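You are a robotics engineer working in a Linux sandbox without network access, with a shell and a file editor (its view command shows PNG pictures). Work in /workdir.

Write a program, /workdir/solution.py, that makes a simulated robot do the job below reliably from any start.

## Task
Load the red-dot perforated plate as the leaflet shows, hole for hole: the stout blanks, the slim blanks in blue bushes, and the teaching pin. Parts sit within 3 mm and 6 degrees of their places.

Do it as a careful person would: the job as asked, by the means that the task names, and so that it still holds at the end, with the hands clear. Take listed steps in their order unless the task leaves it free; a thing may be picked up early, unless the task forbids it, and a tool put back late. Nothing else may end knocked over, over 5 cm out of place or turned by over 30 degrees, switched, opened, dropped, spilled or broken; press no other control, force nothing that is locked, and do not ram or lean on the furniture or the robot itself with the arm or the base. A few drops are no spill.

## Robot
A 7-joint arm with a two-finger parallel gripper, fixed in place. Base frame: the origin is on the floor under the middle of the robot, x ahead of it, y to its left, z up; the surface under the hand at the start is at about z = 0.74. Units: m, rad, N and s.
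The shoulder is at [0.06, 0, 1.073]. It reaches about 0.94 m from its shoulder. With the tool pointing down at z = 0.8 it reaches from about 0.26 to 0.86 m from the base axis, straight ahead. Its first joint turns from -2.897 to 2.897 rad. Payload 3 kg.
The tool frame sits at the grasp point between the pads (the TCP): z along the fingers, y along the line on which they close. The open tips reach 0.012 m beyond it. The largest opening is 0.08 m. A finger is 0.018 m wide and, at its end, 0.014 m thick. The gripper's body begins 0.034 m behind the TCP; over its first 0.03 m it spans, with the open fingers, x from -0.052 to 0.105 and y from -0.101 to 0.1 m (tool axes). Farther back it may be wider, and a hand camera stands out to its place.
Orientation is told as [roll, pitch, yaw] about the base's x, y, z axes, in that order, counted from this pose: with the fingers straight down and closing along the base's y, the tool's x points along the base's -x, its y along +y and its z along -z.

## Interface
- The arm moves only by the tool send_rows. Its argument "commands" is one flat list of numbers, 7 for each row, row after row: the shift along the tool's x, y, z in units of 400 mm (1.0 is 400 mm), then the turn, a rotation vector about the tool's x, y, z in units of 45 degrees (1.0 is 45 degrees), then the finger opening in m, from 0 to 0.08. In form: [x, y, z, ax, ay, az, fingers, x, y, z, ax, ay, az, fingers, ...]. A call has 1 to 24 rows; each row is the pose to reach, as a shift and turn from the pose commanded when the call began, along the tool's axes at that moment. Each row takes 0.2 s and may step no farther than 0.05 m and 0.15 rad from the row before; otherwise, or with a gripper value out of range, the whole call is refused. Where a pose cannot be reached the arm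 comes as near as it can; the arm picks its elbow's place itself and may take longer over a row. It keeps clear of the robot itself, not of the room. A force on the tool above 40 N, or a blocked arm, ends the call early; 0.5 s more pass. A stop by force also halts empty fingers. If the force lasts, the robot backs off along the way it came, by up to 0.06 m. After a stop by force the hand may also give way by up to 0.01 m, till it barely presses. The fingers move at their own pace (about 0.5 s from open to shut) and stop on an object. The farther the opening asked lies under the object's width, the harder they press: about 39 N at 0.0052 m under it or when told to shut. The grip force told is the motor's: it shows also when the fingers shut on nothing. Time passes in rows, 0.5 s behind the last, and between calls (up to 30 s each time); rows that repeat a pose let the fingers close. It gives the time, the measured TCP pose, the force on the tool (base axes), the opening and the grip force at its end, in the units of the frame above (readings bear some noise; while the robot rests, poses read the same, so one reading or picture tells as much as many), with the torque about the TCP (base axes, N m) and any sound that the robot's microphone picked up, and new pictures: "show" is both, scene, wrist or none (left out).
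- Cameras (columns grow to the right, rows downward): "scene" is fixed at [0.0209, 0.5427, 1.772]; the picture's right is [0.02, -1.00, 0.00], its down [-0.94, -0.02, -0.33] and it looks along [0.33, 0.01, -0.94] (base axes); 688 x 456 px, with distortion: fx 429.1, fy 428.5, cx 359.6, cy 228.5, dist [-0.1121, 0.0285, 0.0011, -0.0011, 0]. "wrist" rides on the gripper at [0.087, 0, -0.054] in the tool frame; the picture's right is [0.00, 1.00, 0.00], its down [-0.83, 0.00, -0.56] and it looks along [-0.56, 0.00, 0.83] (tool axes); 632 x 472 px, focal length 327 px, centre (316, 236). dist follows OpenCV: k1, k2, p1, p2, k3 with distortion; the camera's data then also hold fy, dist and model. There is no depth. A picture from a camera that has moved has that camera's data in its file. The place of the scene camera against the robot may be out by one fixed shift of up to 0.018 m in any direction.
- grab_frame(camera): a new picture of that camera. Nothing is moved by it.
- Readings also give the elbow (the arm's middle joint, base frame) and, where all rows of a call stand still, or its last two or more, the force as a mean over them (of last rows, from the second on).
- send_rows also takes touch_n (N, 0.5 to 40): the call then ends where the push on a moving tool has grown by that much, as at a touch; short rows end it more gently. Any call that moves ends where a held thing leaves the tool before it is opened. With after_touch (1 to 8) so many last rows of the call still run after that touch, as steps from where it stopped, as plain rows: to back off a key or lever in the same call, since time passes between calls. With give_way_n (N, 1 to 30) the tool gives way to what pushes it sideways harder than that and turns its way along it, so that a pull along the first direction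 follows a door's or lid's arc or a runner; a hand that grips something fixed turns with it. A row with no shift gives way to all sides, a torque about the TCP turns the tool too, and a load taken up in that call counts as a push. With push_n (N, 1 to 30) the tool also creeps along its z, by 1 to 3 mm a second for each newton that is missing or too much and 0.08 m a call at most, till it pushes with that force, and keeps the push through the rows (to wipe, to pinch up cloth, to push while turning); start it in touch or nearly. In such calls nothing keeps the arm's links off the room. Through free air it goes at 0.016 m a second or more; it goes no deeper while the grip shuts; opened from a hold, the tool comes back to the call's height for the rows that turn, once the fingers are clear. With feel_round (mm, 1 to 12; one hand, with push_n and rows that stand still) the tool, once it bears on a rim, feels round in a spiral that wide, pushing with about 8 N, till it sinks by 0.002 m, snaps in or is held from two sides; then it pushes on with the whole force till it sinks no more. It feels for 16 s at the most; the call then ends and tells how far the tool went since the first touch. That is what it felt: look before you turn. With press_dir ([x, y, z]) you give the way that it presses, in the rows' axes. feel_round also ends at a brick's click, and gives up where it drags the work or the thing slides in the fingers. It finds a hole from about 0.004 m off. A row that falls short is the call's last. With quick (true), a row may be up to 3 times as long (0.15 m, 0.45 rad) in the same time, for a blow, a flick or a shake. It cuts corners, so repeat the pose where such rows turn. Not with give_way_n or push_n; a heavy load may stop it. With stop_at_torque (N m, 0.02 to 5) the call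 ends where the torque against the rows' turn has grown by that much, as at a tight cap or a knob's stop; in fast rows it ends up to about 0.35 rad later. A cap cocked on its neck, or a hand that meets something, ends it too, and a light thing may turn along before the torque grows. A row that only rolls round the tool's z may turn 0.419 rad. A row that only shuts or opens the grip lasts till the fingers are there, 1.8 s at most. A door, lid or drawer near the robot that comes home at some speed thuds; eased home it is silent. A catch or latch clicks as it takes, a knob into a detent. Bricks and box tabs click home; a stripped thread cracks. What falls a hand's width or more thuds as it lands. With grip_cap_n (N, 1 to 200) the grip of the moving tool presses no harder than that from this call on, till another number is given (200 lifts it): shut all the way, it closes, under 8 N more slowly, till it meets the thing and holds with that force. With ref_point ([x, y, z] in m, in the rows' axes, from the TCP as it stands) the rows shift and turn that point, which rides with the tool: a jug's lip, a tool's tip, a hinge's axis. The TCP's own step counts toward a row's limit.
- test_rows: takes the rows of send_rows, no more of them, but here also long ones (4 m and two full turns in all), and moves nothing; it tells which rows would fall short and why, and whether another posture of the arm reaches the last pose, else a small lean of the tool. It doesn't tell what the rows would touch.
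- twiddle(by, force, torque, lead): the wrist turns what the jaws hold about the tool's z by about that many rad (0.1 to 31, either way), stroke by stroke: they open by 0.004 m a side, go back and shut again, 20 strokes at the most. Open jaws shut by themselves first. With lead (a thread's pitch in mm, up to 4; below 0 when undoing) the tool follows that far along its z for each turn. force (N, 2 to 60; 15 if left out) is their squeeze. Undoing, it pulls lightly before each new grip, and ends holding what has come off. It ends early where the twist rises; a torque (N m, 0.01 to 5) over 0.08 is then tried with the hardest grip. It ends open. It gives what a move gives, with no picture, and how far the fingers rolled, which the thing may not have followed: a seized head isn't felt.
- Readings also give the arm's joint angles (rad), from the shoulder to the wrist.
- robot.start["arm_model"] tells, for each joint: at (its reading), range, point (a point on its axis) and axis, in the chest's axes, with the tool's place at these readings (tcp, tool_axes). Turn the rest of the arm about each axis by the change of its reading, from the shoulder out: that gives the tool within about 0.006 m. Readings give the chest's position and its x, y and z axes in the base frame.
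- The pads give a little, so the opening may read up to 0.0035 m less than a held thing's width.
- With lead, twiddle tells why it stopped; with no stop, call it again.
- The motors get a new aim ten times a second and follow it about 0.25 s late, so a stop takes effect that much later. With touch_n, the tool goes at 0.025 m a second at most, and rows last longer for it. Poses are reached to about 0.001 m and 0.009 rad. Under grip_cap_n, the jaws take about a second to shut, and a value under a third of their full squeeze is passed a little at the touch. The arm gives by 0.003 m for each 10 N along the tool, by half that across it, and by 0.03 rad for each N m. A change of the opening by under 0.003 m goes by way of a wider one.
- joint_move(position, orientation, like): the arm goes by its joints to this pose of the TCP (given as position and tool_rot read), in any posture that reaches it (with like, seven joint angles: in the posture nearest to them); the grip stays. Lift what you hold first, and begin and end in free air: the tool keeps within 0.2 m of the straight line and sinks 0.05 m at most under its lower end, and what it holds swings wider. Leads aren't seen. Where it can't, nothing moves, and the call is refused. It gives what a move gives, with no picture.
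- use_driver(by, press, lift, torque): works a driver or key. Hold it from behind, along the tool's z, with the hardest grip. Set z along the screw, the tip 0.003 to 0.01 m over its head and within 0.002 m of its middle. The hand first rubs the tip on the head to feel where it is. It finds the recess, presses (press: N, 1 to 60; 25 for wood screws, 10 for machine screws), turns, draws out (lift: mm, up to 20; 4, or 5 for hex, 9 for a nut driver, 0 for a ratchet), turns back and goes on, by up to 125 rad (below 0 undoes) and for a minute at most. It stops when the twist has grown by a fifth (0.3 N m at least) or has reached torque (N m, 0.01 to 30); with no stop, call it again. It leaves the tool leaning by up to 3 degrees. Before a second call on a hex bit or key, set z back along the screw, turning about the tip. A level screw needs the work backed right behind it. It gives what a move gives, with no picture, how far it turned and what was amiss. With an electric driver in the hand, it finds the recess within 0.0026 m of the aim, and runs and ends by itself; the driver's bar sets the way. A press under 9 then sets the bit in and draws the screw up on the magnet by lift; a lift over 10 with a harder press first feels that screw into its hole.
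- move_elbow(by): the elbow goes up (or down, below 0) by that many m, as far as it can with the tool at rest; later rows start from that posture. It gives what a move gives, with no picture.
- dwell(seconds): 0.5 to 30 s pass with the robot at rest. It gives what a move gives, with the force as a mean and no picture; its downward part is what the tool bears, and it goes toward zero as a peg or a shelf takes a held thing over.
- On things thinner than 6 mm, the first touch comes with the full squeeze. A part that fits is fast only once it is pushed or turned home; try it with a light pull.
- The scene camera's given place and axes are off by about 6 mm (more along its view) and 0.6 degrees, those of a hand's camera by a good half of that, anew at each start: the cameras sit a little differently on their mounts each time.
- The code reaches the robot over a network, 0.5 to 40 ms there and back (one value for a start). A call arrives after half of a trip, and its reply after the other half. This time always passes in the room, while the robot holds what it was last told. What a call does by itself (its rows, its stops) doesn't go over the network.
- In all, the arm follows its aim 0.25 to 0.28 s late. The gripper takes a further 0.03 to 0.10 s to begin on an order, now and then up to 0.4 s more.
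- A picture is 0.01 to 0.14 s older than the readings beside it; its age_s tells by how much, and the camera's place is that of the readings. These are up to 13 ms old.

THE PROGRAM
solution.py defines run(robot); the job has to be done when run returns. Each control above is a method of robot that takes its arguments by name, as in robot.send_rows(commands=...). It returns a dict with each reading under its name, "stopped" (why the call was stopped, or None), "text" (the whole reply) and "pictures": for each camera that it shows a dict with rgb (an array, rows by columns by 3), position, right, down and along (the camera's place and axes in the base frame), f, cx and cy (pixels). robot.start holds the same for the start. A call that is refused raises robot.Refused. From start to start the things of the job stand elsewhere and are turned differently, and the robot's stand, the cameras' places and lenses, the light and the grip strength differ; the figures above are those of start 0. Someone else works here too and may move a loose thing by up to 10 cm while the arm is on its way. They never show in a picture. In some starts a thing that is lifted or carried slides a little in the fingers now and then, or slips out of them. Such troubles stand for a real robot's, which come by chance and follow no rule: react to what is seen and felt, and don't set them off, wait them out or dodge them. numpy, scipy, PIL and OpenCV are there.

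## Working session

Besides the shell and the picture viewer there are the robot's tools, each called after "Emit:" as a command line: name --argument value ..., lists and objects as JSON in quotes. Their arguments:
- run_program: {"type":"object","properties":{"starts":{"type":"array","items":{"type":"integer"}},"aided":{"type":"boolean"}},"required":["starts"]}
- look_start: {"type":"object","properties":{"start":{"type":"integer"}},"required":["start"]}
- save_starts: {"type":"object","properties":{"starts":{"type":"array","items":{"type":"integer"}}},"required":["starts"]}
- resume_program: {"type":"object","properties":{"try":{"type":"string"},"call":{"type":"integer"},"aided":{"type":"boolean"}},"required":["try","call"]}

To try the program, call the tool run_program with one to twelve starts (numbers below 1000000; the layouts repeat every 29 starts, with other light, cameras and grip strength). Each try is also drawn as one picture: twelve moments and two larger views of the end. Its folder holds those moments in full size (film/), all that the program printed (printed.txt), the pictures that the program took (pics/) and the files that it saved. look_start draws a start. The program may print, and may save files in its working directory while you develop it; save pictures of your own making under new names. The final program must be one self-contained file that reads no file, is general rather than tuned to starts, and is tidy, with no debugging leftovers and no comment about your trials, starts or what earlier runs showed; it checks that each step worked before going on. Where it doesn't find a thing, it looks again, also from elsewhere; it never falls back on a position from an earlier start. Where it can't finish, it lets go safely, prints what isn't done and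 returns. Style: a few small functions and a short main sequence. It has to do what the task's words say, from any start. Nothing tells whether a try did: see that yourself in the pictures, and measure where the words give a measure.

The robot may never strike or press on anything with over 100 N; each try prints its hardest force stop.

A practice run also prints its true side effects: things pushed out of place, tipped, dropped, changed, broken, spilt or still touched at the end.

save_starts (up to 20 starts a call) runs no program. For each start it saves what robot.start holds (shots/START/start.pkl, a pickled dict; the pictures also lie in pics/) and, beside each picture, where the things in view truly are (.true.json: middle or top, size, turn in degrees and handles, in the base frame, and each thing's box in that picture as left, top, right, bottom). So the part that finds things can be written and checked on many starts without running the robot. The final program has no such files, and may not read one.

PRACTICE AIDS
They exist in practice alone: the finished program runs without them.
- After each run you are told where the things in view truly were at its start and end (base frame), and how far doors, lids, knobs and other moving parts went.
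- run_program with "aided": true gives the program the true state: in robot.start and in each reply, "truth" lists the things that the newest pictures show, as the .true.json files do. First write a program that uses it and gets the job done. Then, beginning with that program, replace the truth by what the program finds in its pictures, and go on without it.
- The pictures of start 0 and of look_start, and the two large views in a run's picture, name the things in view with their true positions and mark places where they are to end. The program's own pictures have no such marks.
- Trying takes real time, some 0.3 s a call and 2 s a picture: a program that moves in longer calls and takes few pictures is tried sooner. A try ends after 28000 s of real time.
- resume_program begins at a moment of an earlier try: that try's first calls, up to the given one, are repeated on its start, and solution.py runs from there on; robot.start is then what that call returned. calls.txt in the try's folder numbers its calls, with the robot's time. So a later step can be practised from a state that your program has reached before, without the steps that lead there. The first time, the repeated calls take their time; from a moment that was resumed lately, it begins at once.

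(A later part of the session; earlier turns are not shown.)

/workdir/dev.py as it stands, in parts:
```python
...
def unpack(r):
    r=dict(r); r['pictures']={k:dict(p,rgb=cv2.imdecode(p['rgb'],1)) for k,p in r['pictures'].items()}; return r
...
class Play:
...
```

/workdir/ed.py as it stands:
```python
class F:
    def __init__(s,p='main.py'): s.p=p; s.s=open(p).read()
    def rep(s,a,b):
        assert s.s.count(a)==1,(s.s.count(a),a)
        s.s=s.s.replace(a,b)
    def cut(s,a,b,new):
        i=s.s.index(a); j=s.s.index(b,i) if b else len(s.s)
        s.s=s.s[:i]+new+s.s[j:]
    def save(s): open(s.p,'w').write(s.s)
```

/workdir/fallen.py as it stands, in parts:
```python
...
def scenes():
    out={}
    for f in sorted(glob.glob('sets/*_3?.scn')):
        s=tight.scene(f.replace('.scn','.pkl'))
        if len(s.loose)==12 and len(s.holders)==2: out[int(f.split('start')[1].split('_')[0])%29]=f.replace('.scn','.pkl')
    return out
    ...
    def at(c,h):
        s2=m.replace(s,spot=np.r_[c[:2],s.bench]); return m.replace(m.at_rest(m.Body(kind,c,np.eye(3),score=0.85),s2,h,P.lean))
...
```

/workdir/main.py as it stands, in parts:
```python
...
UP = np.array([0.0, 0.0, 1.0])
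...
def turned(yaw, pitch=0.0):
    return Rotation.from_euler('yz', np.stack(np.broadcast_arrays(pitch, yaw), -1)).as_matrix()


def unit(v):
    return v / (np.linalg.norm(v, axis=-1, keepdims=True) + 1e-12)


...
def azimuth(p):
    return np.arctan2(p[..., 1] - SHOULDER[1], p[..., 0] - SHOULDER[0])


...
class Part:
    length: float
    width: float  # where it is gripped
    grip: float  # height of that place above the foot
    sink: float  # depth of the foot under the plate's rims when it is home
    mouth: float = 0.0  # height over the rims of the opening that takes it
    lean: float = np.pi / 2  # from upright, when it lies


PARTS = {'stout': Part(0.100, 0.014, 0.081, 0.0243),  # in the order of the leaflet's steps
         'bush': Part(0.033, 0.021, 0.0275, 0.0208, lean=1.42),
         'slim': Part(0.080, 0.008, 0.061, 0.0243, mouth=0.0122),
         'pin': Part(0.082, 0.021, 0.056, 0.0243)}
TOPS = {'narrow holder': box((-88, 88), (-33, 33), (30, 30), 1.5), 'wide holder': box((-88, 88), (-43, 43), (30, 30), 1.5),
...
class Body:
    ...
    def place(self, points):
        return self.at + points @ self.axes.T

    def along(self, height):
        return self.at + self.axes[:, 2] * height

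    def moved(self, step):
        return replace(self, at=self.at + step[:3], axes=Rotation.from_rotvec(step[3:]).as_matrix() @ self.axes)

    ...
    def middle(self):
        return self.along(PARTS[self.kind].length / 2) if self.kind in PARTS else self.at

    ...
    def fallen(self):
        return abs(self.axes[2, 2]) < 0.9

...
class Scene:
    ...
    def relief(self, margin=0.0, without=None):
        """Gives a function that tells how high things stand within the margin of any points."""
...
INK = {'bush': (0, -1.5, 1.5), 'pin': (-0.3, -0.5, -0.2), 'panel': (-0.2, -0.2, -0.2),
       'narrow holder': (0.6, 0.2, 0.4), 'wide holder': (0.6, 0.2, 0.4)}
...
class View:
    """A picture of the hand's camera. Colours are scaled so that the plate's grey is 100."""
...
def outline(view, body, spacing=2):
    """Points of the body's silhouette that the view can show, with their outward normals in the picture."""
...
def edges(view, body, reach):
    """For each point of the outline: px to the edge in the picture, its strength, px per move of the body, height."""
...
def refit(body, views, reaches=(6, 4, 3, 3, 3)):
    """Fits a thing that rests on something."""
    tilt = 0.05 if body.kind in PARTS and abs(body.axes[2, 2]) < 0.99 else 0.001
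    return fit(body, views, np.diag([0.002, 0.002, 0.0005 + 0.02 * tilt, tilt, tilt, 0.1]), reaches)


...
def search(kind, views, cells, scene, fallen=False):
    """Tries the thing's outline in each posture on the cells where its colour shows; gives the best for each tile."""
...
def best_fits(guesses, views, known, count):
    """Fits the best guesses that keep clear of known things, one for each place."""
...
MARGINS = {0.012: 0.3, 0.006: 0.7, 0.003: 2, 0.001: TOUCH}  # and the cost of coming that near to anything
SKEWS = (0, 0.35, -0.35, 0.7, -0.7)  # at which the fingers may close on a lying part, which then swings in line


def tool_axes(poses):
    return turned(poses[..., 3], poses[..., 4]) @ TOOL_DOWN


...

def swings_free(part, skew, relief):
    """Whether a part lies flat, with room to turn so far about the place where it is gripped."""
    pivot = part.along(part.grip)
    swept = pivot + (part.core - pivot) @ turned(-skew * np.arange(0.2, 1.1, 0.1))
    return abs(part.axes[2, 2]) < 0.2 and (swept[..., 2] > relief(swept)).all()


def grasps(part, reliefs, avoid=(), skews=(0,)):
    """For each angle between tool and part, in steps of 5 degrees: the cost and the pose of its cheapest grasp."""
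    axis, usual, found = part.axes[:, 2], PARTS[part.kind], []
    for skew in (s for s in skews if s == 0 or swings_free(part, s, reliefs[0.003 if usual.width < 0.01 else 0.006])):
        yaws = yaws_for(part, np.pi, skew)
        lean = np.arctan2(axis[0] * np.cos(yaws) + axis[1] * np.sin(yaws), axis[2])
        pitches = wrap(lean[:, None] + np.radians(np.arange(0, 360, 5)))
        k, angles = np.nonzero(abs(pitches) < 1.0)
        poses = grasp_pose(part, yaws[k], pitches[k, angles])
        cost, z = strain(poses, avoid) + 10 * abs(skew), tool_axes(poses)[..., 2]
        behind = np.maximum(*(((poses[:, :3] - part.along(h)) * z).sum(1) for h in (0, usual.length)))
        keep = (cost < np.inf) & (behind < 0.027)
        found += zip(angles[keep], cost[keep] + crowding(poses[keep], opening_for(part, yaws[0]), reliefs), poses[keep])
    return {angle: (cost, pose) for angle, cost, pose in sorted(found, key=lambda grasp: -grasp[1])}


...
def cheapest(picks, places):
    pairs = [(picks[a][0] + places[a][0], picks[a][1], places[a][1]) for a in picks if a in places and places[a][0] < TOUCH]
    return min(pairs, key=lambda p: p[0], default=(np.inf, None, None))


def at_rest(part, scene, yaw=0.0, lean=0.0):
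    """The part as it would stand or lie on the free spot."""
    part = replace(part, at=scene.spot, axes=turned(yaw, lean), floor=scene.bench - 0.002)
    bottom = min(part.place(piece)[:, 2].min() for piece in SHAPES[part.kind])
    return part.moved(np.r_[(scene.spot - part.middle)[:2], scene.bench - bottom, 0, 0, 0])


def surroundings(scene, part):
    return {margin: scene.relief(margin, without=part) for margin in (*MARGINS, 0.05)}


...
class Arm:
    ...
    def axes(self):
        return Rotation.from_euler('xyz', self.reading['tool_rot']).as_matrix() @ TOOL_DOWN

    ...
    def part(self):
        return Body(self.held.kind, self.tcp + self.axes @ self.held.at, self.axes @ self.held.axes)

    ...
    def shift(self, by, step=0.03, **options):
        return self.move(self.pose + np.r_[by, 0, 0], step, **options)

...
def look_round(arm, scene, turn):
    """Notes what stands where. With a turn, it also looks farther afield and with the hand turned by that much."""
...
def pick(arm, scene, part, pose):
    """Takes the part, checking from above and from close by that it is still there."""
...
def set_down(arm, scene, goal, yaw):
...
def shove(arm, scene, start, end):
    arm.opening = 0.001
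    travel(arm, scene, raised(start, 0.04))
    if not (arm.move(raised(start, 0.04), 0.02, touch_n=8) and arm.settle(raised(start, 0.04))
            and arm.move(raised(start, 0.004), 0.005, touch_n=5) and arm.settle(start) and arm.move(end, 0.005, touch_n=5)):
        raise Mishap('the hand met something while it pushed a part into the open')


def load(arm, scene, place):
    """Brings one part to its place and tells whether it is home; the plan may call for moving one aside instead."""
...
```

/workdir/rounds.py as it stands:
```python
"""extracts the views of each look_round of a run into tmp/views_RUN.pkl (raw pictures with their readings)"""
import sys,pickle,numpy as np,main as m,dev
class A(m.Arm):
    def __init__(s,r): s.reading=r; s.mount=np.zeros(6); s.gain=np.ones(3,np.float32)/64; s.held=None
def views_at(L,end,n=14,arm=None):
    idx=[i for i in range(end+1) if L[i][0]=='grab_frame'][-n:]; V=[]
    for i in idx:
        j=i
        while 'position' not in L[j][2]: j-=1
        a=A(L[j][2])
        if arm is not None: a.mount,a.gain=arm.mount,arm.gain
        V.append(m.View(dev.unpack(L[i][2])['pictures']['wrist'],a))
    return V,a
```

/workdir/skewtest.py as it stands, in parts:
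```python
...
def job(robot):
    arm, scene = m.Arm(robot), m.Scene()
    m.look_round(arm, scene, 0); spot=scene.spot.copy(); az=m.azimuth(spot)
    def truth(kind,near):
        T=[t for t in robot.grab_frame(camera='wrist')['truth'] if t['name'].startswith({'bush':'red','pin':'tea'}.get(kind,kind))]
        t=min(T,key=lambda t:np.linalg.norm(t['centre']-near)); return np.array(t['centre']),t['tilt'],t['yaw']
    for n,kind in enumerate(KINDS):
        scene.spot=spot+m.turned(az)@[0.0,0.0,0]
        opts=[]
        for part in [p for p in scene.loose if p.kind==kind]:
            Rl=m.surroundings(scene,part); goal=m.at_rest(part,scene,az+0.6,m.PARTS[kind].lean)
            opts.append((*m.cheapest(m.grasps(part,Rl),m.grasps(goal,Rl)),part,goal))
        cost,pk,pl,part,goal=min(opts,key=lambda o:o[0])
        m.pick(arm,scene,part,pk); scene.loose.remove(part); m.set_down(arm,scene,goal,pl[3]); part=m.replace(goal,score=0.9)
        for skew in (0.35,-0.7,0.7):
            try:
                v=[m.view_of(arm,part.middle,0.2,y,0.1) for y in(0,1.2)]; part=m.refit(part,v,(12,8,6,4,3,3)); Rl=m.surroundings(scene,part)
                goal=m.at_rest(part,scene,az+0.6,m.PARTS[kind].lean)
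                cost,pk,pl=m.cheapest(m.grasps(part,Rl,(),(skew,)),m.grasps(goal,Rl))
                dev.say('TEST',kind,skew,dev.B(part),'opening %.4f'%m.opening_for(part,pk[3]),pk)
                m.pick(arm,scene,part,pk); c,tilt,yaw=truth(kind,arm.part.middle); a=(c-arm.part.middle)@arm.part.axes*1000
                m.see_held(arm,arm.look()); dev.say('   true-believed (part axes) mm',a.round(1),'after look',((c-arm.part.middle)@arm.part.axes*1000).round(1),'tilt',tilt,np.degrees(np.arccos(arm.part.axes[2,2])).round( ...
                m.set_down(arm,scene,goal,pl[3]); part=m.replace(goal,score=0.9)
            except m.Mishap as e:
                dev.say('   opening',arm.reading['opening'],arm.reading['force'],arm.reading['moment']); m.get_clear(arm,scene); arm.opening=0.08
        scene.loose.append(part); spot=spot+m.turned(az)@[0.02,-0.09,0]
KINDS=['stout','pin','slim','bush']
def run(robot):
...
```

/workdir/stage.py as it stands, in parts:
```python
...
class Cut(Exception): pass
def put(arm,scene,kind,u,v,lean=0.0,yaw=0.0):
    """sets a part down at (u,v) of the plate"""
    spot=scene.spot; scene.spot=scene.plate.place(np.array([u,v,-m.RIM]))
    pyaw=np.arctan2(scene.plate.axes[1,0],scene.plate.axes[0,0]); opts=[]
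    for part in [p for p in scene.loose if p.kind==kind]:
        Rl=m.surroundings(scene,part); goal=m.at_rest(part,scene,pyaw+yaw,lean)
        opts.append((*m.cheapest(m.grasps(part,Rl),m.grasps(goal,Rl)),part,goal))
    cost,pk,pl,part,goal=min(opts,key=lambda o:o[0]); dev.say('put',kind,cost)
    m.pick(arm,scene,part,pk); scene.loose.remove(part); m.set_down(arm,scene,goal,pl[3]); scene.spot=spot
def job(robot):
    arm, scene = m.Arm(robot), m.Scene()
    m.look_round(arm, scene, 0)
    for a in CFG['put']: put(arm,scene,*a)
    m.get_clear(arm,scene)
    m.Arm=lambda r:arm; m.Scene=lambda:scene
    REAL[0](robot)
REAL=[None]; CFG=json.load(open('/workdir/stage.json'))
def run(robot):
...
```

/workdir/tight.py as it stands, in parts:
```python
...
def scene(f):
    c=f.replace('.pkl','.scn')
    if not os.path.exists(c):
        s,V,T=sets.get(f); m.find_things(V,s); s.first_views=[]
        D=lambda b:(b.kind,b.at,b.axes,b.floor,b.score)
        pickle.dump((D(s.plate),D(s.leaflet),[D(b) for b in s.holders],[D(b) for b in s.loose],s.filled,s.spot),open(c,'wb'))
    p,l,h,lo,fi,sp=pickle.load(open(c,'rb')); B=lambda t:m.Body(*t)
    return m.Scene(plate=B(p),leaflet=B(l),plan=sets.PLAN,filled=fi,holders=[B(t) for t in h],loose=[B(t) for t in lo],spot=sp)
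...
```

View /workdir/tmp/a.png

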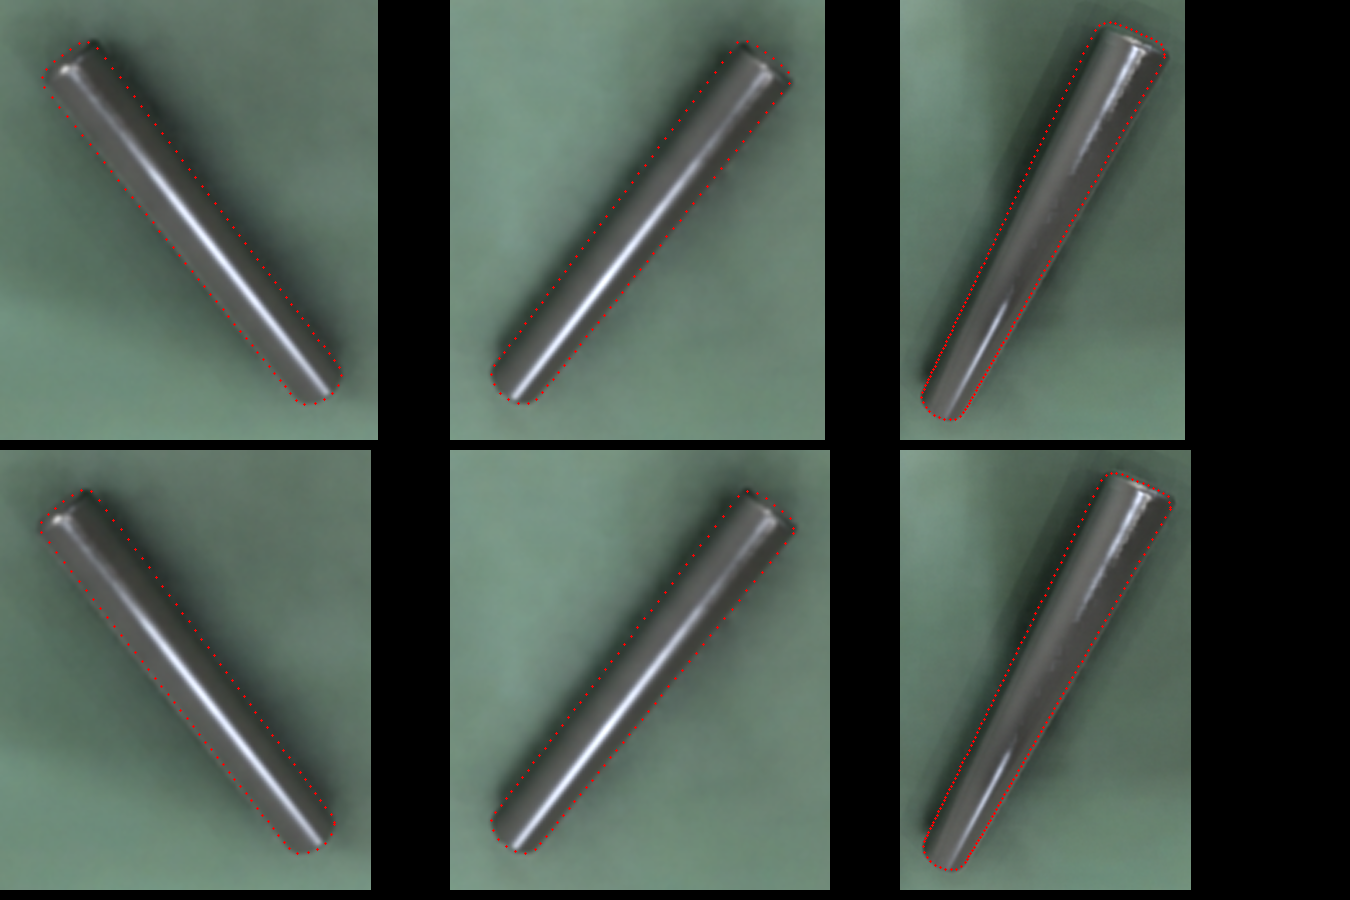

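```bash
cd /workdir; cat > t27.py <<'EOF'
import pickle,cv2,numpy as np,dev,main as m,sys,glob,os,re
def collect():
    out=[]
    for run in ['runs/017_start0','runs/017_start6','runs/017_start9','runs/017_start14','runs/018_start19','runs/019_start0','runs/024_start9','runs/025_start0','runs/025_start1','runs/025_start11','runs/026_start4','runs/026_start11']:
        p=dev.Play(run+'/log.pkl'); L=p.log; arm=m.Arm(p); s=m.Scene(); ft=m.find_things; m.find_things=lambda *a:None
        try: m.look_round(arm,s,0)
        except (dev.End,m.Mishap): pass
        m.find_things=ft
        if s.plate is None: continue
        n=0
        for i,(nm,k,r) in enumerate(L):
            if 'position' in r: arm.reading=r
            if nm!='grab_frame' or arm.reading['gripper_force']>5: continue
            for t in r.get('truth') or []:
                kind=t['name'].split()[0]
                if kind in('stout','slim') and abs(t['tilt']-90)<2 and t['centre'][2]<0.79 and np.linalg.norm(t['centre']-arm.tcp)<0.2 and n<14:
                    v=m.View(dev.unpack(r)['pictures']['wrist'],arm); ax=m.turned(np.radians(t['yaw']-90),np.pi/2)
                    b=m.Body(kind,np.array(t['centre'])-m.PARTS[kind].length/2*ax[:,2],ax,t['centre'][2]-0.01)
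                    if len(m.outline(v,b)[0])>40: out.append((run[5:],i,v,b)); n+=1
    pickle.dump(out,open('tmp/lyingviews.pkl','wb'))
if not os.path.exists('tmp/lyingviews.pkl'): collect()
D=pickle.load(open('tmp/lyingviews.pkl','rb')); print(len(D))
def mk(k,mode):
    def contrast(body,inside,outside):
        step=inside-outside; a=(step@np.float32((-0.2,-0.9,0))); c=step@np.float32((k/2,-k,k/2))
        return {'sum':a.clip(0)+c.clip(0),'lin':(a+c).clip(0),'max':np.maximum(a,c).clip(0)}[mode]
    return contrast
for k,mode in((0,'sum'),(2,'sum'),(4,'sum'),(2,'lin'),(4,'lin'),(3,'max'),(5,'max')):
    m.contrast=mk(k,mode); rng=np.random.default_rng(0); R=[]
    for run,i,v,b in D:
        f=m.refit(b.moved(np.r_[rng.normal(0,0.001,2),0,0,0,0]),[v]); e=((f.middle-b.middle)@b.axes)*1000
        off=m.refit(b.moved(np.r_[b.axes[:,1]*0.03,0,0,0]),[v]).score
        R.append((f.score,abs(e[1]),abs(e[2]),abs(e[0]),off))
    R=np.array(R); print(k,mode,'score q10/50 %.2f %.2f min %.2f'%(*np.quantile(R[:,0],[0.1,0.5]),R[:,0].min()),'lat q50/90 %.2f %.2f'%tuple(np.quantile(R[:,1],[.5,.9])),'ax %.2f %.2f'%tuple(np.quantile(R[:,2],[.5,.9])),'z %.2f %.2f'%tuple(np.quantile(R[:,3],[.5,.9])),'absent q50/90/max %.2f %.2f %.2f'%tuple(np.quantile(R[:,4],[.5,.9,1])))
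    if k==0: print([(d[0],d[1],round(r[0],2)) for d,r in zip(D,R) if r[0]<0.35])
EOF
python t27.py
```

```text
40
0 sum score q10/50 0.33 0.53 min 0.14 lat q50/90 0.38 1.57 ax 0.22 1.40 z 0.61 2.52 absent q50/90/max 0.01 0.15 0.36
[('017_start9', 128, np.float64(0.28)), ('017_start9', 203, np.float64(0.33)), ('017_start14', 231, np.float64(0.14)), ('026_start4', 53, np.float64(0.31)), ('026_start4', 71, np.float64(0.19))]
2 sum score q10/50 0.40 0.63 min 0.14 lat q50/90 0.37 1.49 ax 0.23 1.10 z 0.69 2.45 absent q50/90/max 0.02 0.17 0.36
4 sum score q10/50 0.41 0.68 min 0.07 lat q50/90 0.33 1.07 ax 0.22 1.09 z 0.63 2.12 absent q50/90/max 0.06 0.19 0.37
2 lin score q10/50 0.38 0.63 min 0.14 lat q50/90 0.38 1.47 ax 0.24 1.09 z 0.68 2.51 absent q50/90/max 0.02 0.16 0.36
4 lin score q10/50 0.35 0.67 min 0.07 lat q50/90 0.36 1.45 ax 0.23 1.13 z 0.68 1.88 absent q50/90/max 0.05 0.21 0.37
3 max score q10/50 0.38 0.58 min 0.06 lat q50/90 0.34 1.57 ax 0.23 1.23 z 0.58 2.40 absent q50/90/max 0.02 0.18 0.36
5 max score q10/50 0.41 0.62 min 0.07 lat q50/90 0.33 1.48 ax 0.30 1.20 z 0.60 2.02 absent q50/90/max 0.06 0.20 0.36
```

```bash
cd /workdir; F="sets/017_start0_277.pkl sets/017_start14_284.pkl sets/017_start6_295.pkl sets/017_start9_279.pkl sets/019_start0_82.pkl sets/025_start0_94.pkl sets/025_start11_438.pkl sets/025_start11_488.pkl"; mkdir -p tmp/old; cp main.py sets.py dev.py rounds.py tmp/old/; ln -sfn /workdir/sets tmp/old/sets; python - <<'EOF'
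from ed import F
f=F()
f.cut('''    step = inside - outside
''','''def edges(''','''    step = inside - outside
    if body.kind in INK:
        return (step @ np.float32(INK[body.kind])).clip(0)
    if abs(body.axes[2, 2]) > 0.99:  # a standing blank has dark sides and a bright top
        return np.sqrt(step ** 2 @ np.float32([0.4] * 3))
    return (step @ np.float32([-0.2, -0.9, 0])).clip(0) + (step @ np.float32([1.7, -3.4, 1.7])).clip(0)  # darker or less green


''')
f.rep("for way in (-UP, z) for d in","for way in (-UP, z, axis, -axis) for d in")
f.rep('''    """Follows the part in the fingers, where it may have slid down or swung."""
    x, y, z = arm.axes.T
''','''    """Follows the part in the fingers, where it may have slid or swung."""
    (x, y, z), axis = arm.axes.T, arm.part.axes[:, 2]
''')
f.save()
EOF
(cd tmp/old; python sets.py $F > ../o1.txt 2>&1) & python sets.py $F > tmp/o2.txt 2>&1; wait; cat tmp/o1.txt; echo; cat tmp/o2.txt
```

```text
Still running in the background as job /tmp/bash_jobs.1000/3398807e32e4 (pid 24619).
```

```bash
cd /workdir; cat tmp/o1.txt; echo; cat tmp/o2.txt
```

```text
017_start0_277 106s filled 7 stout ok(tilt 112/68 d0.9 s0.75); slim ok(tilt 81/81 d1.1 s0.69)
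017_start14_284 80s filled 7 pin ok(tilt 90/89 d0.8 s0.89); slim ok(tilt 90/90 d0.5 s0.53); slim ok(tilt 90/89 d0.4 s0.85)
017_start6_295 121s filled 7 stout ok(tilt 90/89 d0.6 s0.70); pin ok(tilt 90/89 d1.0 s0.92); slim ok(tilt 90/89 d0.6 s0.59); MISSING slim [0.737, -0.032, 0.744] tilt 90 (d27); FALSE slim(0.7774 -0.2243 0.7437 ax -1.00 0.04 -0.01 s0.67)
017_start9_279 156s filled 7 stout ok(tilt 90/89 d0.2 s0.57); pin ok(tilt 90/90 d1.0 s0.87); slim ok(tilt 90/90 d0.9 s0.48); MISSING slim [1.046, -0.235, 0.744] tilt 90 (d427); FALSE slim(0.6454 -0.0069 0.7573 ax 1.00 -0.01 0.05 s0.42)
019_start0_82 69s filled 3 stout ok(tilt 90/89 d0.7 s0.84); bush ok(tilt 111/108 d0.9 s0.86)
025_start0_94 70s filled 1 stout ok(tilt 90/90 d1.3 s0.75)
025_start11_438 52s filled 10 slim ok(tilt 77/77 d0.9 s0.74)
025_start11_488 59s filled 10 slim ok(tilt 90/89 d0.3 s0.86)

017_start0_277 105s filled 7 stout ok(tilt 112/68 d0.8 s0.80); slim ok(tilt 81/81 d1.1 s0.77)
017_start14_284 85s filled 7 pin ok(tilt 90/89 d0.8 s0.89); slim ok(tilt 90/89 d0.4 s0.60); slim ok(tilt 90/89 d0.4 s0.86)
017_start6_295 120s filled 7 stout ok(tilt 90/89 d0.5 s0.80); pin ok(tilt 90/89 d1.0 s0.92); slim ok(tilt 90/89 d0.6 s0.71); slim ok(tilt 90/90 d0.7 s0.70); FALSE slim(0.7774 -0.2243 0.7437 ax -1.00 0.04 -0.01 s0.67)
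017_start9_279 140s filled 7 stout ok(tilt 90/90 d0.2 s0.58); pin ok(tilt 90/90 d1.0 s0.87); slim ok(tilt 90/89 d1.2 s0.59); MISSING slim [1.046, -0.235, 0.744] tilt 90 (d434); FALSE slim(0.6639 0.1363 0.7881 ax 0.17 -0.99 0.02 s0.43)
019_start0_82 59s filled 3 stout ok(tilt 90/89 d0.7 s0.87); bush ok(tilt 111/108 d0.9 s0.86)
025_start0_94 69s filled 1 stout ok(tilt 90/90 d1.2 s0.78)
025_start11_438 50s filled 10 slim ok(tilt 77/77 d1.0 s0.81)
025_start11_488 53s filled 10 slim ok(tilt 90/89 d0.3 s0.90)
```

```bash
cd /workdir; python - <<'EOF'
from ed import F
f=F('skewtest.py')
f.rep("part=m.refit(part,v,(12,8,6,4,3,3)); Rl=m.surroundings(scene,part)","""c,tilt,yw=truth(kind,part.middle)
                if kind=='bush':
                    g=m.search(kind,v,np.array([[c[0]+a,c[1]+b,scene.bench] for a in np.arange(-0.02,0.02,0.002) for b in np.arange(-0.02,0.02,0.002)]),scene,True); part=max(m.best_fits(g,v,[],3),key=lambda b:b.score)
                else: part=m.refit(part.moved(np.r_[c-part.middle,0,0,0]),v)
                Rl=m.surroundings(scene,part)""")
f.rep("                dev.say('TEST'","                if pk is None: dev.say('no way',dev.B(part)); continue\n                dev.say('TEST'")
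f.rep("m.pick(arm,scene,part,pk); scene.loose.remove(part); m.set_down(arm,scene,goal,pl[3]); part=","if pk is None: dev.say('cannot lay',kind); continue\n        m.pick(arm,scene,part,pk); scene.loose.remove(part); m.set_down(arm,scene,goal,pl[3]); part=")
f.rep("goal=m.at_rest(part,scene,az+0.6,m.PARTS[kind].lean)\n            opts.append((*m.cheapest(m.grasps(part,Rl),m.grasps(goal,Rl)),part,goal))",
"for y in (0.6,0,1.2,-0.6,3.1):\n                goal=m.at_rest(part,scene,az+y,m.PARTS[kind].lean); opts.append((*m.cheapest(m.grasps(part,Rl),m.grasps(goal,Rl)),part,goal))")
f.rep("KINDS=['stout','pin','slim','bush']","KINDS=['slim','bush','stout']")
f.rep("[0.02,-0.09,0]","[-0.01,-0.12,0]")
f.save()
EOF
cp skewtest.py solution.py
```

```text
(no output)
```

Emit:
run_program --starts '[4,11]' --aided true

```text
start 4: the program crashed; ended at 0 s after 0 calls; force stops 0; side effects: none; picture: runs/027_start4/film.png
truly, at the start (base frame, m): stout carbide blank middle [0.622, 0.242, 0.796], turned 120.0 degrees; stout carbide blank middle [0.644, 0.204, 0.796], turned 120.0 degrees; stout carbide blank middle [0.665, 0.165, 0.796], turned 120.0 degrees; teaching pin middle [0.791, 0.118, 0.781], turned 115.0 degrees; reducing bush middle [0.654, -0.261, 0.756], turned -149.0 degrees; slim carbide blank middle [0.571, -0.261, 0.786], turned 79.0 degrees; reducing bush middle [0.768, -0.211, 0.756], turned 145.0 degrees; slim carbide blank middle [0.562, -0.304, 0.786], turned 79.0 degrees; reducing bush middle [0.725, -0.252, 0.756], turned -92.0 degrees; slim carbide blank middle [0.554, -0.347, 0.786], turned 79.0 degrees; reducing bush middle [0.736, -0.305, 0.756], turned -37.0 degrees; slim carbide blank middle [0.545, -0.391, 0.786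], turned 79.0 degrees; wide blank holder middle [0.532, -0.321, 0.755], turned -101.0 degrees
truly, at the end (base frame, m): stout carbide blank middle [0.622, 0.242, 0.796], turned 120.0 degrees; stout carbide blank middle [0.644, 0.204, 0.796], turned 120.0 degrees; stout carbide blank middle [0.665, 0.165, 0.796], turned 120.0 degrees; teaching pin middle [0.791, 0.118, 0.781], turned 115.0 degrees; reducing bush middle [0.654, -0.261, 0.756], turned -149.0 degrees; slim carbide blank middle [0.571, -0.261, 0.786], turned 79.0 degrees; reducing bush middle [0.768, -0.211, 0.756], turned 145.0 degrees; slim carbide blank middle [0.562, -0.304, 0.786], turned 79.0 degrees; reducing bush middle [0.725, -0.252, 0.756], turned -92.0 degrees; slim carbide blank middle [0.554, -0.347, 0.786], turned 79.0 degrees; reducing bush middle [0.736, -0.305, 0.756], turned -37.0 degrees; slim carbide blank middle [0.545, -0.391, 0.786], turned 79.0 degrees; wide blank holder middle [0.532, -0.321, 0.755], turned -101.0 degrees
Traceback (most recent call last):
  File "solution.py", line 14
    Rl=m.surroundings(scene,part); for y in (0.6,0,1.2,-0.6,3.1):
                                   ^^^
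SyntaxError: invalid syntax

start 11: the program crashed; ended at 0 s after 0 calls; force stops 0; side effects: none; picture: runs/027_start11/film.png
truly, at the start (base frame, m): stout carbide blank middle [0.378, 0.741, 0.796], turned 121.0 degrees; stout carbide blank middle [0.401, 0.704, 0.796], turned 121.0 degrees; stout carbide blank middle [0.424, 0.666, 0.796], turned 121.0 degrees; teaching pin middle [0.466, 0.803, 0.781], turned 65.0 degrees; reducing bush middle [0.838, 0.361, 0.756], turned -101.0 degrees; slim carbide blank middle [0.684, 0.325, 0.786], turned 126.0 degrees; reducing bush middle [0.804, 0.28, 0.756], turned 57.0 degrees; slim carbide blank middle [0.71, 0.289, 0.786], turned 126.0 degrees; reducing bush middle [0.738, 0.414, 0.756], turned 93.0 degrees; slim carbide blank middle [0.736, 0.253, 0.786], turned 126.0 degrees; reducing bush middle [0.513, 0.24, 0.756], turned 13.0 degrees; slim carbide blank middle [0.762, 0.218, 0.786], turned 126.0 degrees
truly, at the end (base frame, m): stout carbide blank middle [0.378, 0.741, 0.796], turned 121.0 degrees; stout carbide blank middle [0.401, 0.704, 0.796], turned 121.0 degrees; stout carbide blank middle [0.424, 0.666, 0.796], turned 121.0 degrees; teaching pin middle [0.466, 0.803, 0.781], turned 65.0 degrees; reducing bush middle [0.838, 0.361, 0.756], turned -101.0 degrees; slim carbide blank middle [0.684, 0.325, 0.786], turned 126.0 degrees; reducing bush middle [0.804, 0.28, 0.756], turned 57.0 degrees; slim carbide blank middle [0.71, 0.289, 0.786], turned 126.0 degrees; reducing bush middle [0.738, 0.414, 0.756], turned 93.0 degrees; slim carbide blank middle [0.736, 0.253, 0.786], turned 126.0 degrees; reducing bush middle [0.513, 0.24, 0.756], turned 13.0 degrees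; slim carbide blank middle [0.762, 0.218, 0.786], turned 126.0 degrees
Traceback (most recent call last):
  File "solution.py", line 14
    Rl=m.surroundings(scene,part); for y in (0.6,0,1.2,-0.6,3.1):
                                   ^^^
SyntaxError: invalid syntax
```

```bash
cd /workdir; for r in runs/027_start4 runs/027_start11; do sed -n '/find_things/,$p' $r/trace.txt | grep -vE "^    (slim|bush|stout|pin|narrow|wide)|stop@" | cut -c1-190; done
```

```text
sed: can't read runs/027_start4/trace.txt: No such file or directory
sed: can't read runs/027_start11/trace.txt: No such file or directory
```

```bash
cd /workdir; sed -i 's/Rl=m.surroundings(scene,part); for y in/Rl=m.surroundings(scene,part)\n            for y in/' skewtest.py; python -m py_compile skewtest.py && cp skewtest.py solution.py && echo ok
```

```text
ok
```

Emit:
run_program --starts '[4,11]' --aided true

```text
start 4: the program ran to its end; ended at 357 s after 209 calls; force stops 0; side effects: none; picture: runs/028_start4/film.png
truly, at the start (base frame, m): stout carbide blank middle [0.622, 0.242, 0.796], turned 120.0 degrees; stout carbide blank middle [0.644, 0.204, 0.796], turned 120.0 degrees; stout carbide blank middle [0.665, 0.165, 0.796], turned 120.0 degrees; teaching pin middle [0.791, 0.118, 0.781], turned 115.0 degrees; reducing bush middle [0.654, -0.261, 0.756], turned -149.0 degrees; slim carbide blank middle [0.571, -0.261, 0.786], turned 79.0 degrees; reducing bush middle [0.768, -0.211, 0.756], turned 145.0 degrees; slim carbide blank middle [0.562, -0.304, 0.786], turned 79.0 degrees; reducing bush middle [0.725, -0.252, 0.756], turned -92.0 degrees; slim carbide blank middle [0.554, -0.347, 0.786], turned 79.0 degrees; reducing bush middle [0.736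, -0.305, 0.756], turned -37.0 degrees; slim carbide blank middle [0.545, -0.391, 0.786], turned 79.0 degrees; wide blank holder middle [0.532, -0.321, 0.755], turned -101.0 degrees
truly, at the end (base frame, m): stout carbide blank middle [0.622, 0.242, 0.796], turned 120.0 degrees; stout carbide blank middle [0.644, 0.204, 0.796], turned 120.0 degrees; stout carbide blank middle [0.665, 0.165, 0.796], turned 120.0 degrees; teaching pin middle [0.791, 0.118, 0.781], turned 115.0 degrees; reducing bush middle [0.654, -0.261, 0.756], turned -149.0 degrees; slim carbide blank middle [0.571, -0.261, 0.786], turned 79.0 degrees; reducing bush middle [0.768, -0.211, 0.756], turned 145.0 degrees; slim carbide blank middle [0.562, -0.304, 0.786], turned 79.0 degrees; reducing bush middle [0.725, -0.252, 0.756], turned -92.0 degrees; slim carbide blank middle [0.554, -0.347, 0.786], turned 79.0 degrees; reducing bush middle [0.493, 0.04, 0.749], turned -59.0 degrees; slim carbide blank middle [0.465, 0.156, 0.744], turned 146.0 degrees; red-dot perforated plate middle [0.655, -0.065, 0.767], turned -90.0 degrees; narrow blank holder middle [0.633, 0.223, 0.755], turned -60.0 degrees; wide blank holder middle [0.532, -0.321, 0.755], turned -101.0 degrees; leaflet middle [0.917, -0.14, 0.873], turned -96.0 degrees

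start 11: the program ran to its end; ended at 354 s after 210 calls; force stops 0; side effects: none; picture: runs/028_start11/film.png
truly, at the start (base frame, m): stout carbide blank middle [0.378, 0.741, 0.796], turned 121.0 degrees; stout carbide blank middle [0.401, 0.704, 0.796], turned 121.0 degrees; stout carbide blank middle [0.424, 0.666, 0.796], turned 121.0 degrees; teaching pin middle [0.466, 0.803, 0.781], turned 65.0 degrees; reducing bush middle [0.838, 0.361, 0.756], turned -101.0 degrees; slim carbide blank middle [0.684, 0.325, 0.786], turned 126.0 degrees; reducing bush middle [0.804, 0.28, 0.756], turned 57.0 degrees; slim carbide blank middle [0.71, 0.289, 0.786], turned 126.0 degrees; reducing bush middle [0.738, 0.414, 0.756], turned 93.0 degrees; slim carbide blank middle [0.736, 0.253, 0.786], turned 126.0 degrees; reducing bush middle [0.513, 0.24, 0.756], turned 13.0 degrees; slim carbide blank middle [0.762, 0.218, 0.786], turned 126.0 degrees
truly, at the end (base frame, m): stout carbide blank middle [0.378, 0.741, 0.796], turned 121.0 degrees; stout carbide blank middle [0.401, 0.704, 0.796], turned 121.0 degrees; stout carbide blank middle [0.424, 0.666, 0.796], turned 121.0 degrees; teaching pin middle [0.466, 0.803, 0.781], turned 65.0 degrees; reducing bush middle [0.838, 0.361, 0.756], turned -101.0 degrees; slim carbide blank middle [0.684, 0.325, 0.786], turned 126.0 degrees; reducing bush middle [0.804, 0.28, 0.756], turned 57.0 degrees; slim carbide blank middle [0.71, 0.289, 0.786], turned 126.0 degrees; reducing bush middle [0.738, 0.414, 0.756], turned 93.0 degrees; slim carbide blank middle [0.736, 0.253, 0.786], turned 126.0 degrees; reducing bush middle [0.327, 0.422, 0.749], turned -169.0 degrees; slim carbide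 blank middle [0.221, 0.474, 0.744], turned -164.0 degrees; red-dot perforated plate middle [0.509, 0.488, 0.767], turned -45.0 degrees; narrow blank holder middle [0.39, 0.722, 0.755], turned -59.0 degrees; wide blank holder middle [0.701, 0.255, 0.755], turned -54.0 degrees; leaflet middle [0.746, 0.622, 0.873], turned -42.0 degrees
```

```bash
cd /workdir; for r in runs/028_start4 runs/028_start11; do sed -n '/find_things/,$p' $r/trace.txt | grep -vE "^    (slim|bush|stout|pin|narrow|wide)|stop@" | cut -c1-190; done
```

```text
[34 25.8s] find_things seats 12 empty 12 spot [0.4652 0.1586 0.7395]
[43 0.3s] pick held [47.02  0.   44.78] -50.2 open 0.007 grip 21.6
[46 0.4s] see_held [46.3  -0.16 45.88] -50.3 slid 1.3 best [0.22 0.62]
TEST slim 0.35 slim(0.4439 0.1250 0.7433 ax 0.57 0.82 -0.00 s0.79) opening 0.0231 [0.4785 0.1753 0.753  1.3189 0.0024]
[69 0.3s] pick held [61.11  0.    8.67] -90.7 open 0.0068 grip 22.0
[71 0.5s] see_held [59.87 -0.21  8.96] -90.5 slid 1.3 best [0.24 0.73]
   true-believed (part axes) mm [0.6 0.3 1.5] after look [0.5 0.5 0.3] tilt 90 90.7
[73 0.5s] see_held [59.8  -0.28  9.15] -90.3 slid 0.2 best [0.21 0.64]
TEST slim -0.7 slim(0.4435 0.1269 0.7437 ax 0.56 0.83 -0.01 s0.83) opening 0.0336 [0.4777 0.1775 0.7531 0.2762 0.0069]
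[96 0.3s] pick held [60.24 -0.   10.03] -90.3 open 0.0068 grip 21.8
[98 0.5s] see_held [59.89 -0.05 10.49] -90.2 slid 0.6 best [0.25 0.71]
   true-believed (part axes) mm [-1.1 -0.2 -2.3] after look [-1.5 -0.1 -2.6] tilt 90 90.4
[100 0.5s] see_held [59.94 -0.11 10.48] -90.3 slid 0.1 best [0.22 0.77]
TEST slim 0.7 slim(0.4414 0.1231 0.7432 ax 0.57 0.82 -0.00 s0.82) opening 0.0336 [0.4761 0.1734 0.753  1.6669 0.0046]
[119 0.3s] pick held [60.67 -0.    7.83] -91.7 open 0.0067 grip 21.7
[121 0.5s] see_held [60.98 -0.19  8.69] -91.5 slid 0.9 best [0.28 0.69]
   true-believed (part axes) mm [ 0.3  0.3 -2.6] after look [-0.5  0.5 -2.3] tilt 90 91.5
[123 0.5s] see_held [60.82 -0.23  8.89] -91.3 slid 0.3 best [0.22 0.69]
[145 0.3s] pick held [-22.82   0.    21.52] 55.2 open 0.02 grip 22.1
[148 0.2s] see_held [-23.03   0.01  21.58] 55.2 slid 0.2 best [0.01 0.66]
no way bush(0.5158 0.0470 0.7466 ax -0.92 -0.36 0.16 s0.91)
TEST bush -0.7 bush(0.5156 0.0469 0.7467 ax -0.92 -0.36 0.16 s0.91) opening 0.0501 [ 0.4905  0.0369  0.7561  2.8163 -0.0312]
[175 0.2s] pick held [27.1   0.    9.09] -80.3 open 0.0217 grip 22.4
[177 0.4s] see_held [30.   -0.47  8.77] -80.3 slid 3.0 best [0.02 0.27]
   true-believed (part axes) mm [-0.9 -4.5 -0.9] after look [-0.1 -4.   1.9] tilt 82 78.8
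[179 0.3s] see_held [29.9  -0.54  8.89] -80.3 slid 0.2 best [0.02 0.26]
TEST bush 0.7 bush(0.5009 0.0258 0.7461 ax 0.18 0.97 0.14 s0.92) opening 0.0502 [ 0.5058  0.0526  0.755   2.0878 -0.0103]
[200 0.3s] pick held [26.5  -0.   10.18] -78.4 open 0.0211 grip 21.9
[202 0.3s] see_held [23.53  0.01 12.93] -78.4 slid 4.1 best [0.01 0.31]
   true-believed (part axes) mm [-1.4  3.5 -1.3] after look [-4.7  3.5 -3.6] tilt 85 77.9
[204 0.3s] see_held [23.41 -0.1  12.91] -78.4 slid 0.2 best [0.01 0.25]
cannot lay stout
[34 23.3s] find_things seats 12 empty 12 spot [0.2202 0.4741 0.7397]
[44 0.3s] pick held [46.64  0.   44.34] -49.9 open 0.0073 grip 33.9
[47 0.4s] see_held [45.35  0.33 46.29] -50.0 slid 2.4 best [0.2 0.6]
TEST slim 0.35 slim(0.2311 0.4353 0.7436 ax -0.27 0.96 -0.00 s0.87) opening 0.0231 [0.2145 0.494  0.7532 2.197  0.0026]
[74 0.3s] pick held [60.8  -0.    7.04] -91.5 open 0.0066 grip 33.8
[76 0.4s] see_held [60.73  0.24  8.22] -91.3 slid 1.2 best [0.3  0.69]
   true-believed (part axes) mm [ 0.7 -0.3 -1.6] after look [-0.4 -0.5 -1.7] tilt 90 91.2
[78 0.4s] see_held [60.6   0.31  8.71] -91.2 slid 0.5 best [0.24 0.65]
TEST slim -0.7 slim(0.2316 0.4346 0.7436 ax -0.28 0.96 -0.00 s0.86) opening 0.0336 [0.2147 0.4933 0.7532 1.1506 0.0054]
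[98 0.3s] pick held [61.29  0.   10.8 ] -89.4 open 0.0066 grip 34.3
[100 0.5s] see_held [61.63  0.42 10.95] -89.3 slid 0.6 best [0.26 0.7 ]
   true-believed (part axes) mm [-1.1  0.1 -0.8] after look [-1.2 -0.3 -0.5] tilt 90 89.6
[102 0.4s] see_held [61.87  0.38 10.83] -89.3 slid 0.3 best [0.23 0.77]
TEST slim 0.7 slim(0.2318 0.4351 0.7442 ax -0.27 0.96 -0.00 s0.88) opening 0.0336 [0.2155 0.494  0.7532 2.5402 0.0036]
[125 0.3s] pick held [61.26  0.   10.95] -89.7 open 0.0069 grip 34.3
[127 0.4s] see_held [61.24  0.27 10.54] -89.6 slid 0.5 best [0.27 0.79]
   true-believed (part axes) mm [-1.6  0.3  0. ] after look [-1.1  0.   0. ] tilt 90 90.0
[129 0.3s] see_held [61.26  0.34 10.82] -89.5 slid 0.3 best [0.23 0.69]
[148 0.2s] pick held [-22.3    0.    21.39] 55.0 open 0.0202 grip 34.2
[150 0.2s] see_held [-22.72   0.29  21.38] 55.0 slid 0.5 best [0.01 0.74]
no way bush(0.3349 0.4435 0.7465 ax -0.37 -0.92 0.15 s0.91)
TEST bush -0.7 bush(0.3347 0.4437 0.7463 ax -0.37 -0.92 0.15 s0.91) opening 0.0501 [ 0.3248  0.4185  0.7555  3.6313 -0.027 ]
[176 0.2s] pick held [26.46  0.   10.53] -78.8 open 0.0215 grip 34.2
[178 0.3s] see_held [29.45 -0.41  9.46] -78.8 slid 3.2 best [0.04 0.23]
   true-believed (part axes) mm [-2.  -4.9 -0.7] after look [-0.4 -4.5  2. ] tilt 84 77.2
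[180 0.3s] see_held [23.72  0.11 12.41] -78.8 slid 6.5 best [0.03 0.27]
TEST bush 0.7 bush(0.3467 0.4101 0.7468 ax -0.64 0.76 0.14 s0.91) opening 0.0501 [ 0.3292  0.4309  0.7558  2.9693 -0.0147]
[201 0.3s] pick held [26.97 -0.    8.91] -80.5 open 0.0216 grip 34.4
[203 0.4s] see_held [26.92  0.48  8.9 ] -80.5 slid 0.5 best [0.01 0.21]
   true-believed (part axes) mm [-2.6  4.6 -1.6] after look [-2.6  4.2 -1.7] tilt 85 79.6
[205 0.3s] see_held [26.8   0.59  9.02] -80.5 slid 0.2 best [0.02 0.23]
cannot lay stout
```

```bash
cd /workdir; python - <<'EOF'
from ed import F
f=F()
f.rep('''    lean: float = np.pi / 2  # from upright, when it lies
''','''    lean: float = np.pi / 2  # from upright, when it lies
    skew: float = 0.7  # the most by which it may then lie askew between the fingers, and still swing in line
''')
f.rep("Part(0.033, 0.021, 0.0275, 0.0208, lean=1.42)","Part(0.033, 0.021, 0.0275, 0.0208, lean=1.42, skew=0)")
f.rep("Part(0.082, 0.021, 0.056, 0.0243)","Part(0.082, 0.021, 0.056, 0.0243, skew=0.35)")
f.cut("SKEWS = (0","\n\ndef tool_axes","SKEWS = (0, 0.35, -0.35, 0.7, -0.7)\n")
f.cut('def swings_free(','def grasps(','''def may_swing(part, skew, reliefs):
    """Whether a part lies flat, with room to turn so far about the place where it is gripped."""
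    usual, pivot = PARTS[part.kind], part.along(part.grip)
    swept = pivot + (part.core - pivot) @ turned(-skew * np.arange(0.2, 1.1, 0.1))
    free = (swept[..., 2] > reliefs[0.003 if usual.width < 0.01 else 0.006](swept)).all()
    return free and abs(part.axes[2, 2]) < 0.2 and abs(skew) <= usual.skew


''')
f.rep("s == 0 or swings_free(part, s, reliefs[0.003 if usual.width < 0.01 else 0.006])","s == 0 or may_swing(part, s, reliefs)")
f.save()
f=F('stage.py')
f.rep("def put(arm,scene,kind,u,v,lean=0.0,yaw=0.0):","def put(arm,scene,kind,u,v,lean=0.0,yaw=0.0,push=None):")
f.rep("; scene.spot=spot\n","""; scene.spot=spot
    if push:
        d=scene.plate.axes@np.r_[push,0]; n=m.unit(d); y=np.arctan2(n[1],n[0]); az=m.azimuth(goal.middle); y=az+(y-az+0.8)%np.pi-0.8
        c=np.r_[goal.middle[:2],scene.bench+0.0135]; r=m.PARTS[kind].width/2+0.009
        try: m.shove(arm,scene,np.r_[c-n*(r+0.012),y,0],np.r_[c-n*r+d,y,0])
        except m.Mishap: pass
        arm.shift(-0.004*n,0.004); arm.shift(0.06*m.UP)
""")
f.rep("for a in CFG['put']:","for a in CFG[min(CFG,key=lambda k:np.linalg.norm(np.array(k.split(),float)-scene.plate.at[:2]))]:")
f.save()
EOF
cat > t28.py <<'EOF'
import fallen,tight,numpy as np,main as m,rel,cv2
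S=fallen.scenes(); ims=[]
for k in (0,4,7):
    s=tight.scene(S[k]); print(k,s.plate.at)
    for h in s.holders: print('  ',h.kind,((h.at-s.plate.at)@s.plate.axes).round(3),round(np.arctan2(*(h.axes[:,0]@s.plate.axes)[1::-1]),3))
    g=s.plate.place(np.stack(np.meshgrid(np.arange(-0.45,0.5,0.001),np.arange(0.2,-0.25,-0.001),[0]),-1)[:,:,0])
    ims.append(np.uint8(((s.relief()(g)-s.bench)*1000).clip(0,100)**0.5*22+30))
cv2.imwrite('tmp/a.png',cv2.resize(np.vstack(ims),None,fx=0.6,fy=0.6))
EOF
python t28.py
```

```text
0 [0.4032 0.5938 0.7798]
   wide holder [ 0.248  0.045 -0.04 ] 2.949
   narrow holder [-0.267 -0.01  -0.04 ] -3.085
4 [ 0.6552 -0.0654  0.7789]
   wide holder [ 0.255 -0.123 -0.038] 2.945
   narrow holder [-0.288 -0.023 -0.039] -2.621
7 [0.6548 0.085  0.7795]
   wide holder [ 0.278  0.012 -0.039] 2.757
   narrow holder [-0.26   0.066 -0.039] 2.636
```

View /workdir/tmp/a.png

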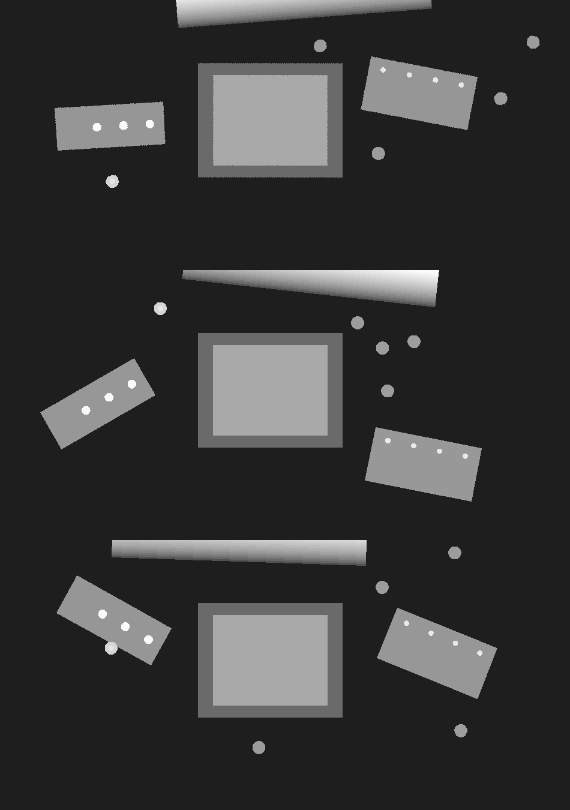

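```bash
cd /workdir; python - <<'EOF'
from ed import F
f=F('stage.py')
f.rep("    for part in [p for p in scene.loose if p.kind==kind]:\n","    for part,yaw in [(p,y) for p in scene.loose if p.kind==kind for y in (yaw,yaw+np.pi)]:\n")
f.save()
import json
json.dump({"0.655 -0.065":[["stout",0,-0.135,1.5708,0,[0,0.033]],["slim",0.238,-0.206,1.5708,-0.196,[0.007,0.0353]]],
"0.655 0.085":[["slim",-0.158,-0.05,1.5708,1.5708,[0.034,0]],["bush",0.05,-0.137,1.42,0,[0,0.031]],["pin",0.242,-0.076,1.5708,-0.385,[0.015,0.037]]]},open('stage.json','w'))
EOF
python -m py_compile stage.py && cp stage.py solution.py; cat stage.py | sed -n 6,22p
```

```text
def put(arm,scene,kind,u,v,lean=0.0,yaw=0.0,push=None):
    """sets a part down at (u,v) of the plate"""
    spot=scene.spot; scene.spot=scene.plate.place(np.array([u,v,-m.RIM]))
    pyaw=np.arctan2(scene.plate.axes[1,0],scene.plate.axes[0,0]); opts=[]
    for part,yaw in [(p,y) for p in scene.loose if p.kind==kind for y in (yaw,yaw+np.pi)]:
        Rl=m.surroundings(scene,part); goal=m.at_rest(part,scene,pyaw+yaw,lean)
        opts.append((*m.cheapest(m.grasps(part,Rl),m.grasps(goal,Rl)),part,goal))
    cost,pk,pl,part,goal=min(opts,key=lambda o:o[0]); dev.say('put',kind,cost)
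    m.pick(arm,scene,part,pk); scene.loose.remove(part); m.set_down(arm,scene,goal,pl[3]); scene.spot=spot
    if push:
        d=scene.plate.axes@np.r_[push,0]; n=m.unit(d); y=np.arctan2(n[1],n[0]); az=m.azimuth(goal.middle); y=az+(y-az+0.8)%np.pi-0.8
        c=np.r_[goal.middle[:2],scene.bench+0.0135]; r=m.PARTS[kind].width/2+0.009
        try: m.shove(arm,scene,np.r_[c-n*(r+0.012),y,0],np.r_[c-n*r+d,y,0])
        except m.Mishap: pass
        arm.shift(-0.004*n,0.004); arm.shift(0.06*m.UP)
def job(robot):
    arm, scene = m.Arm(robot), m.Scene()
```

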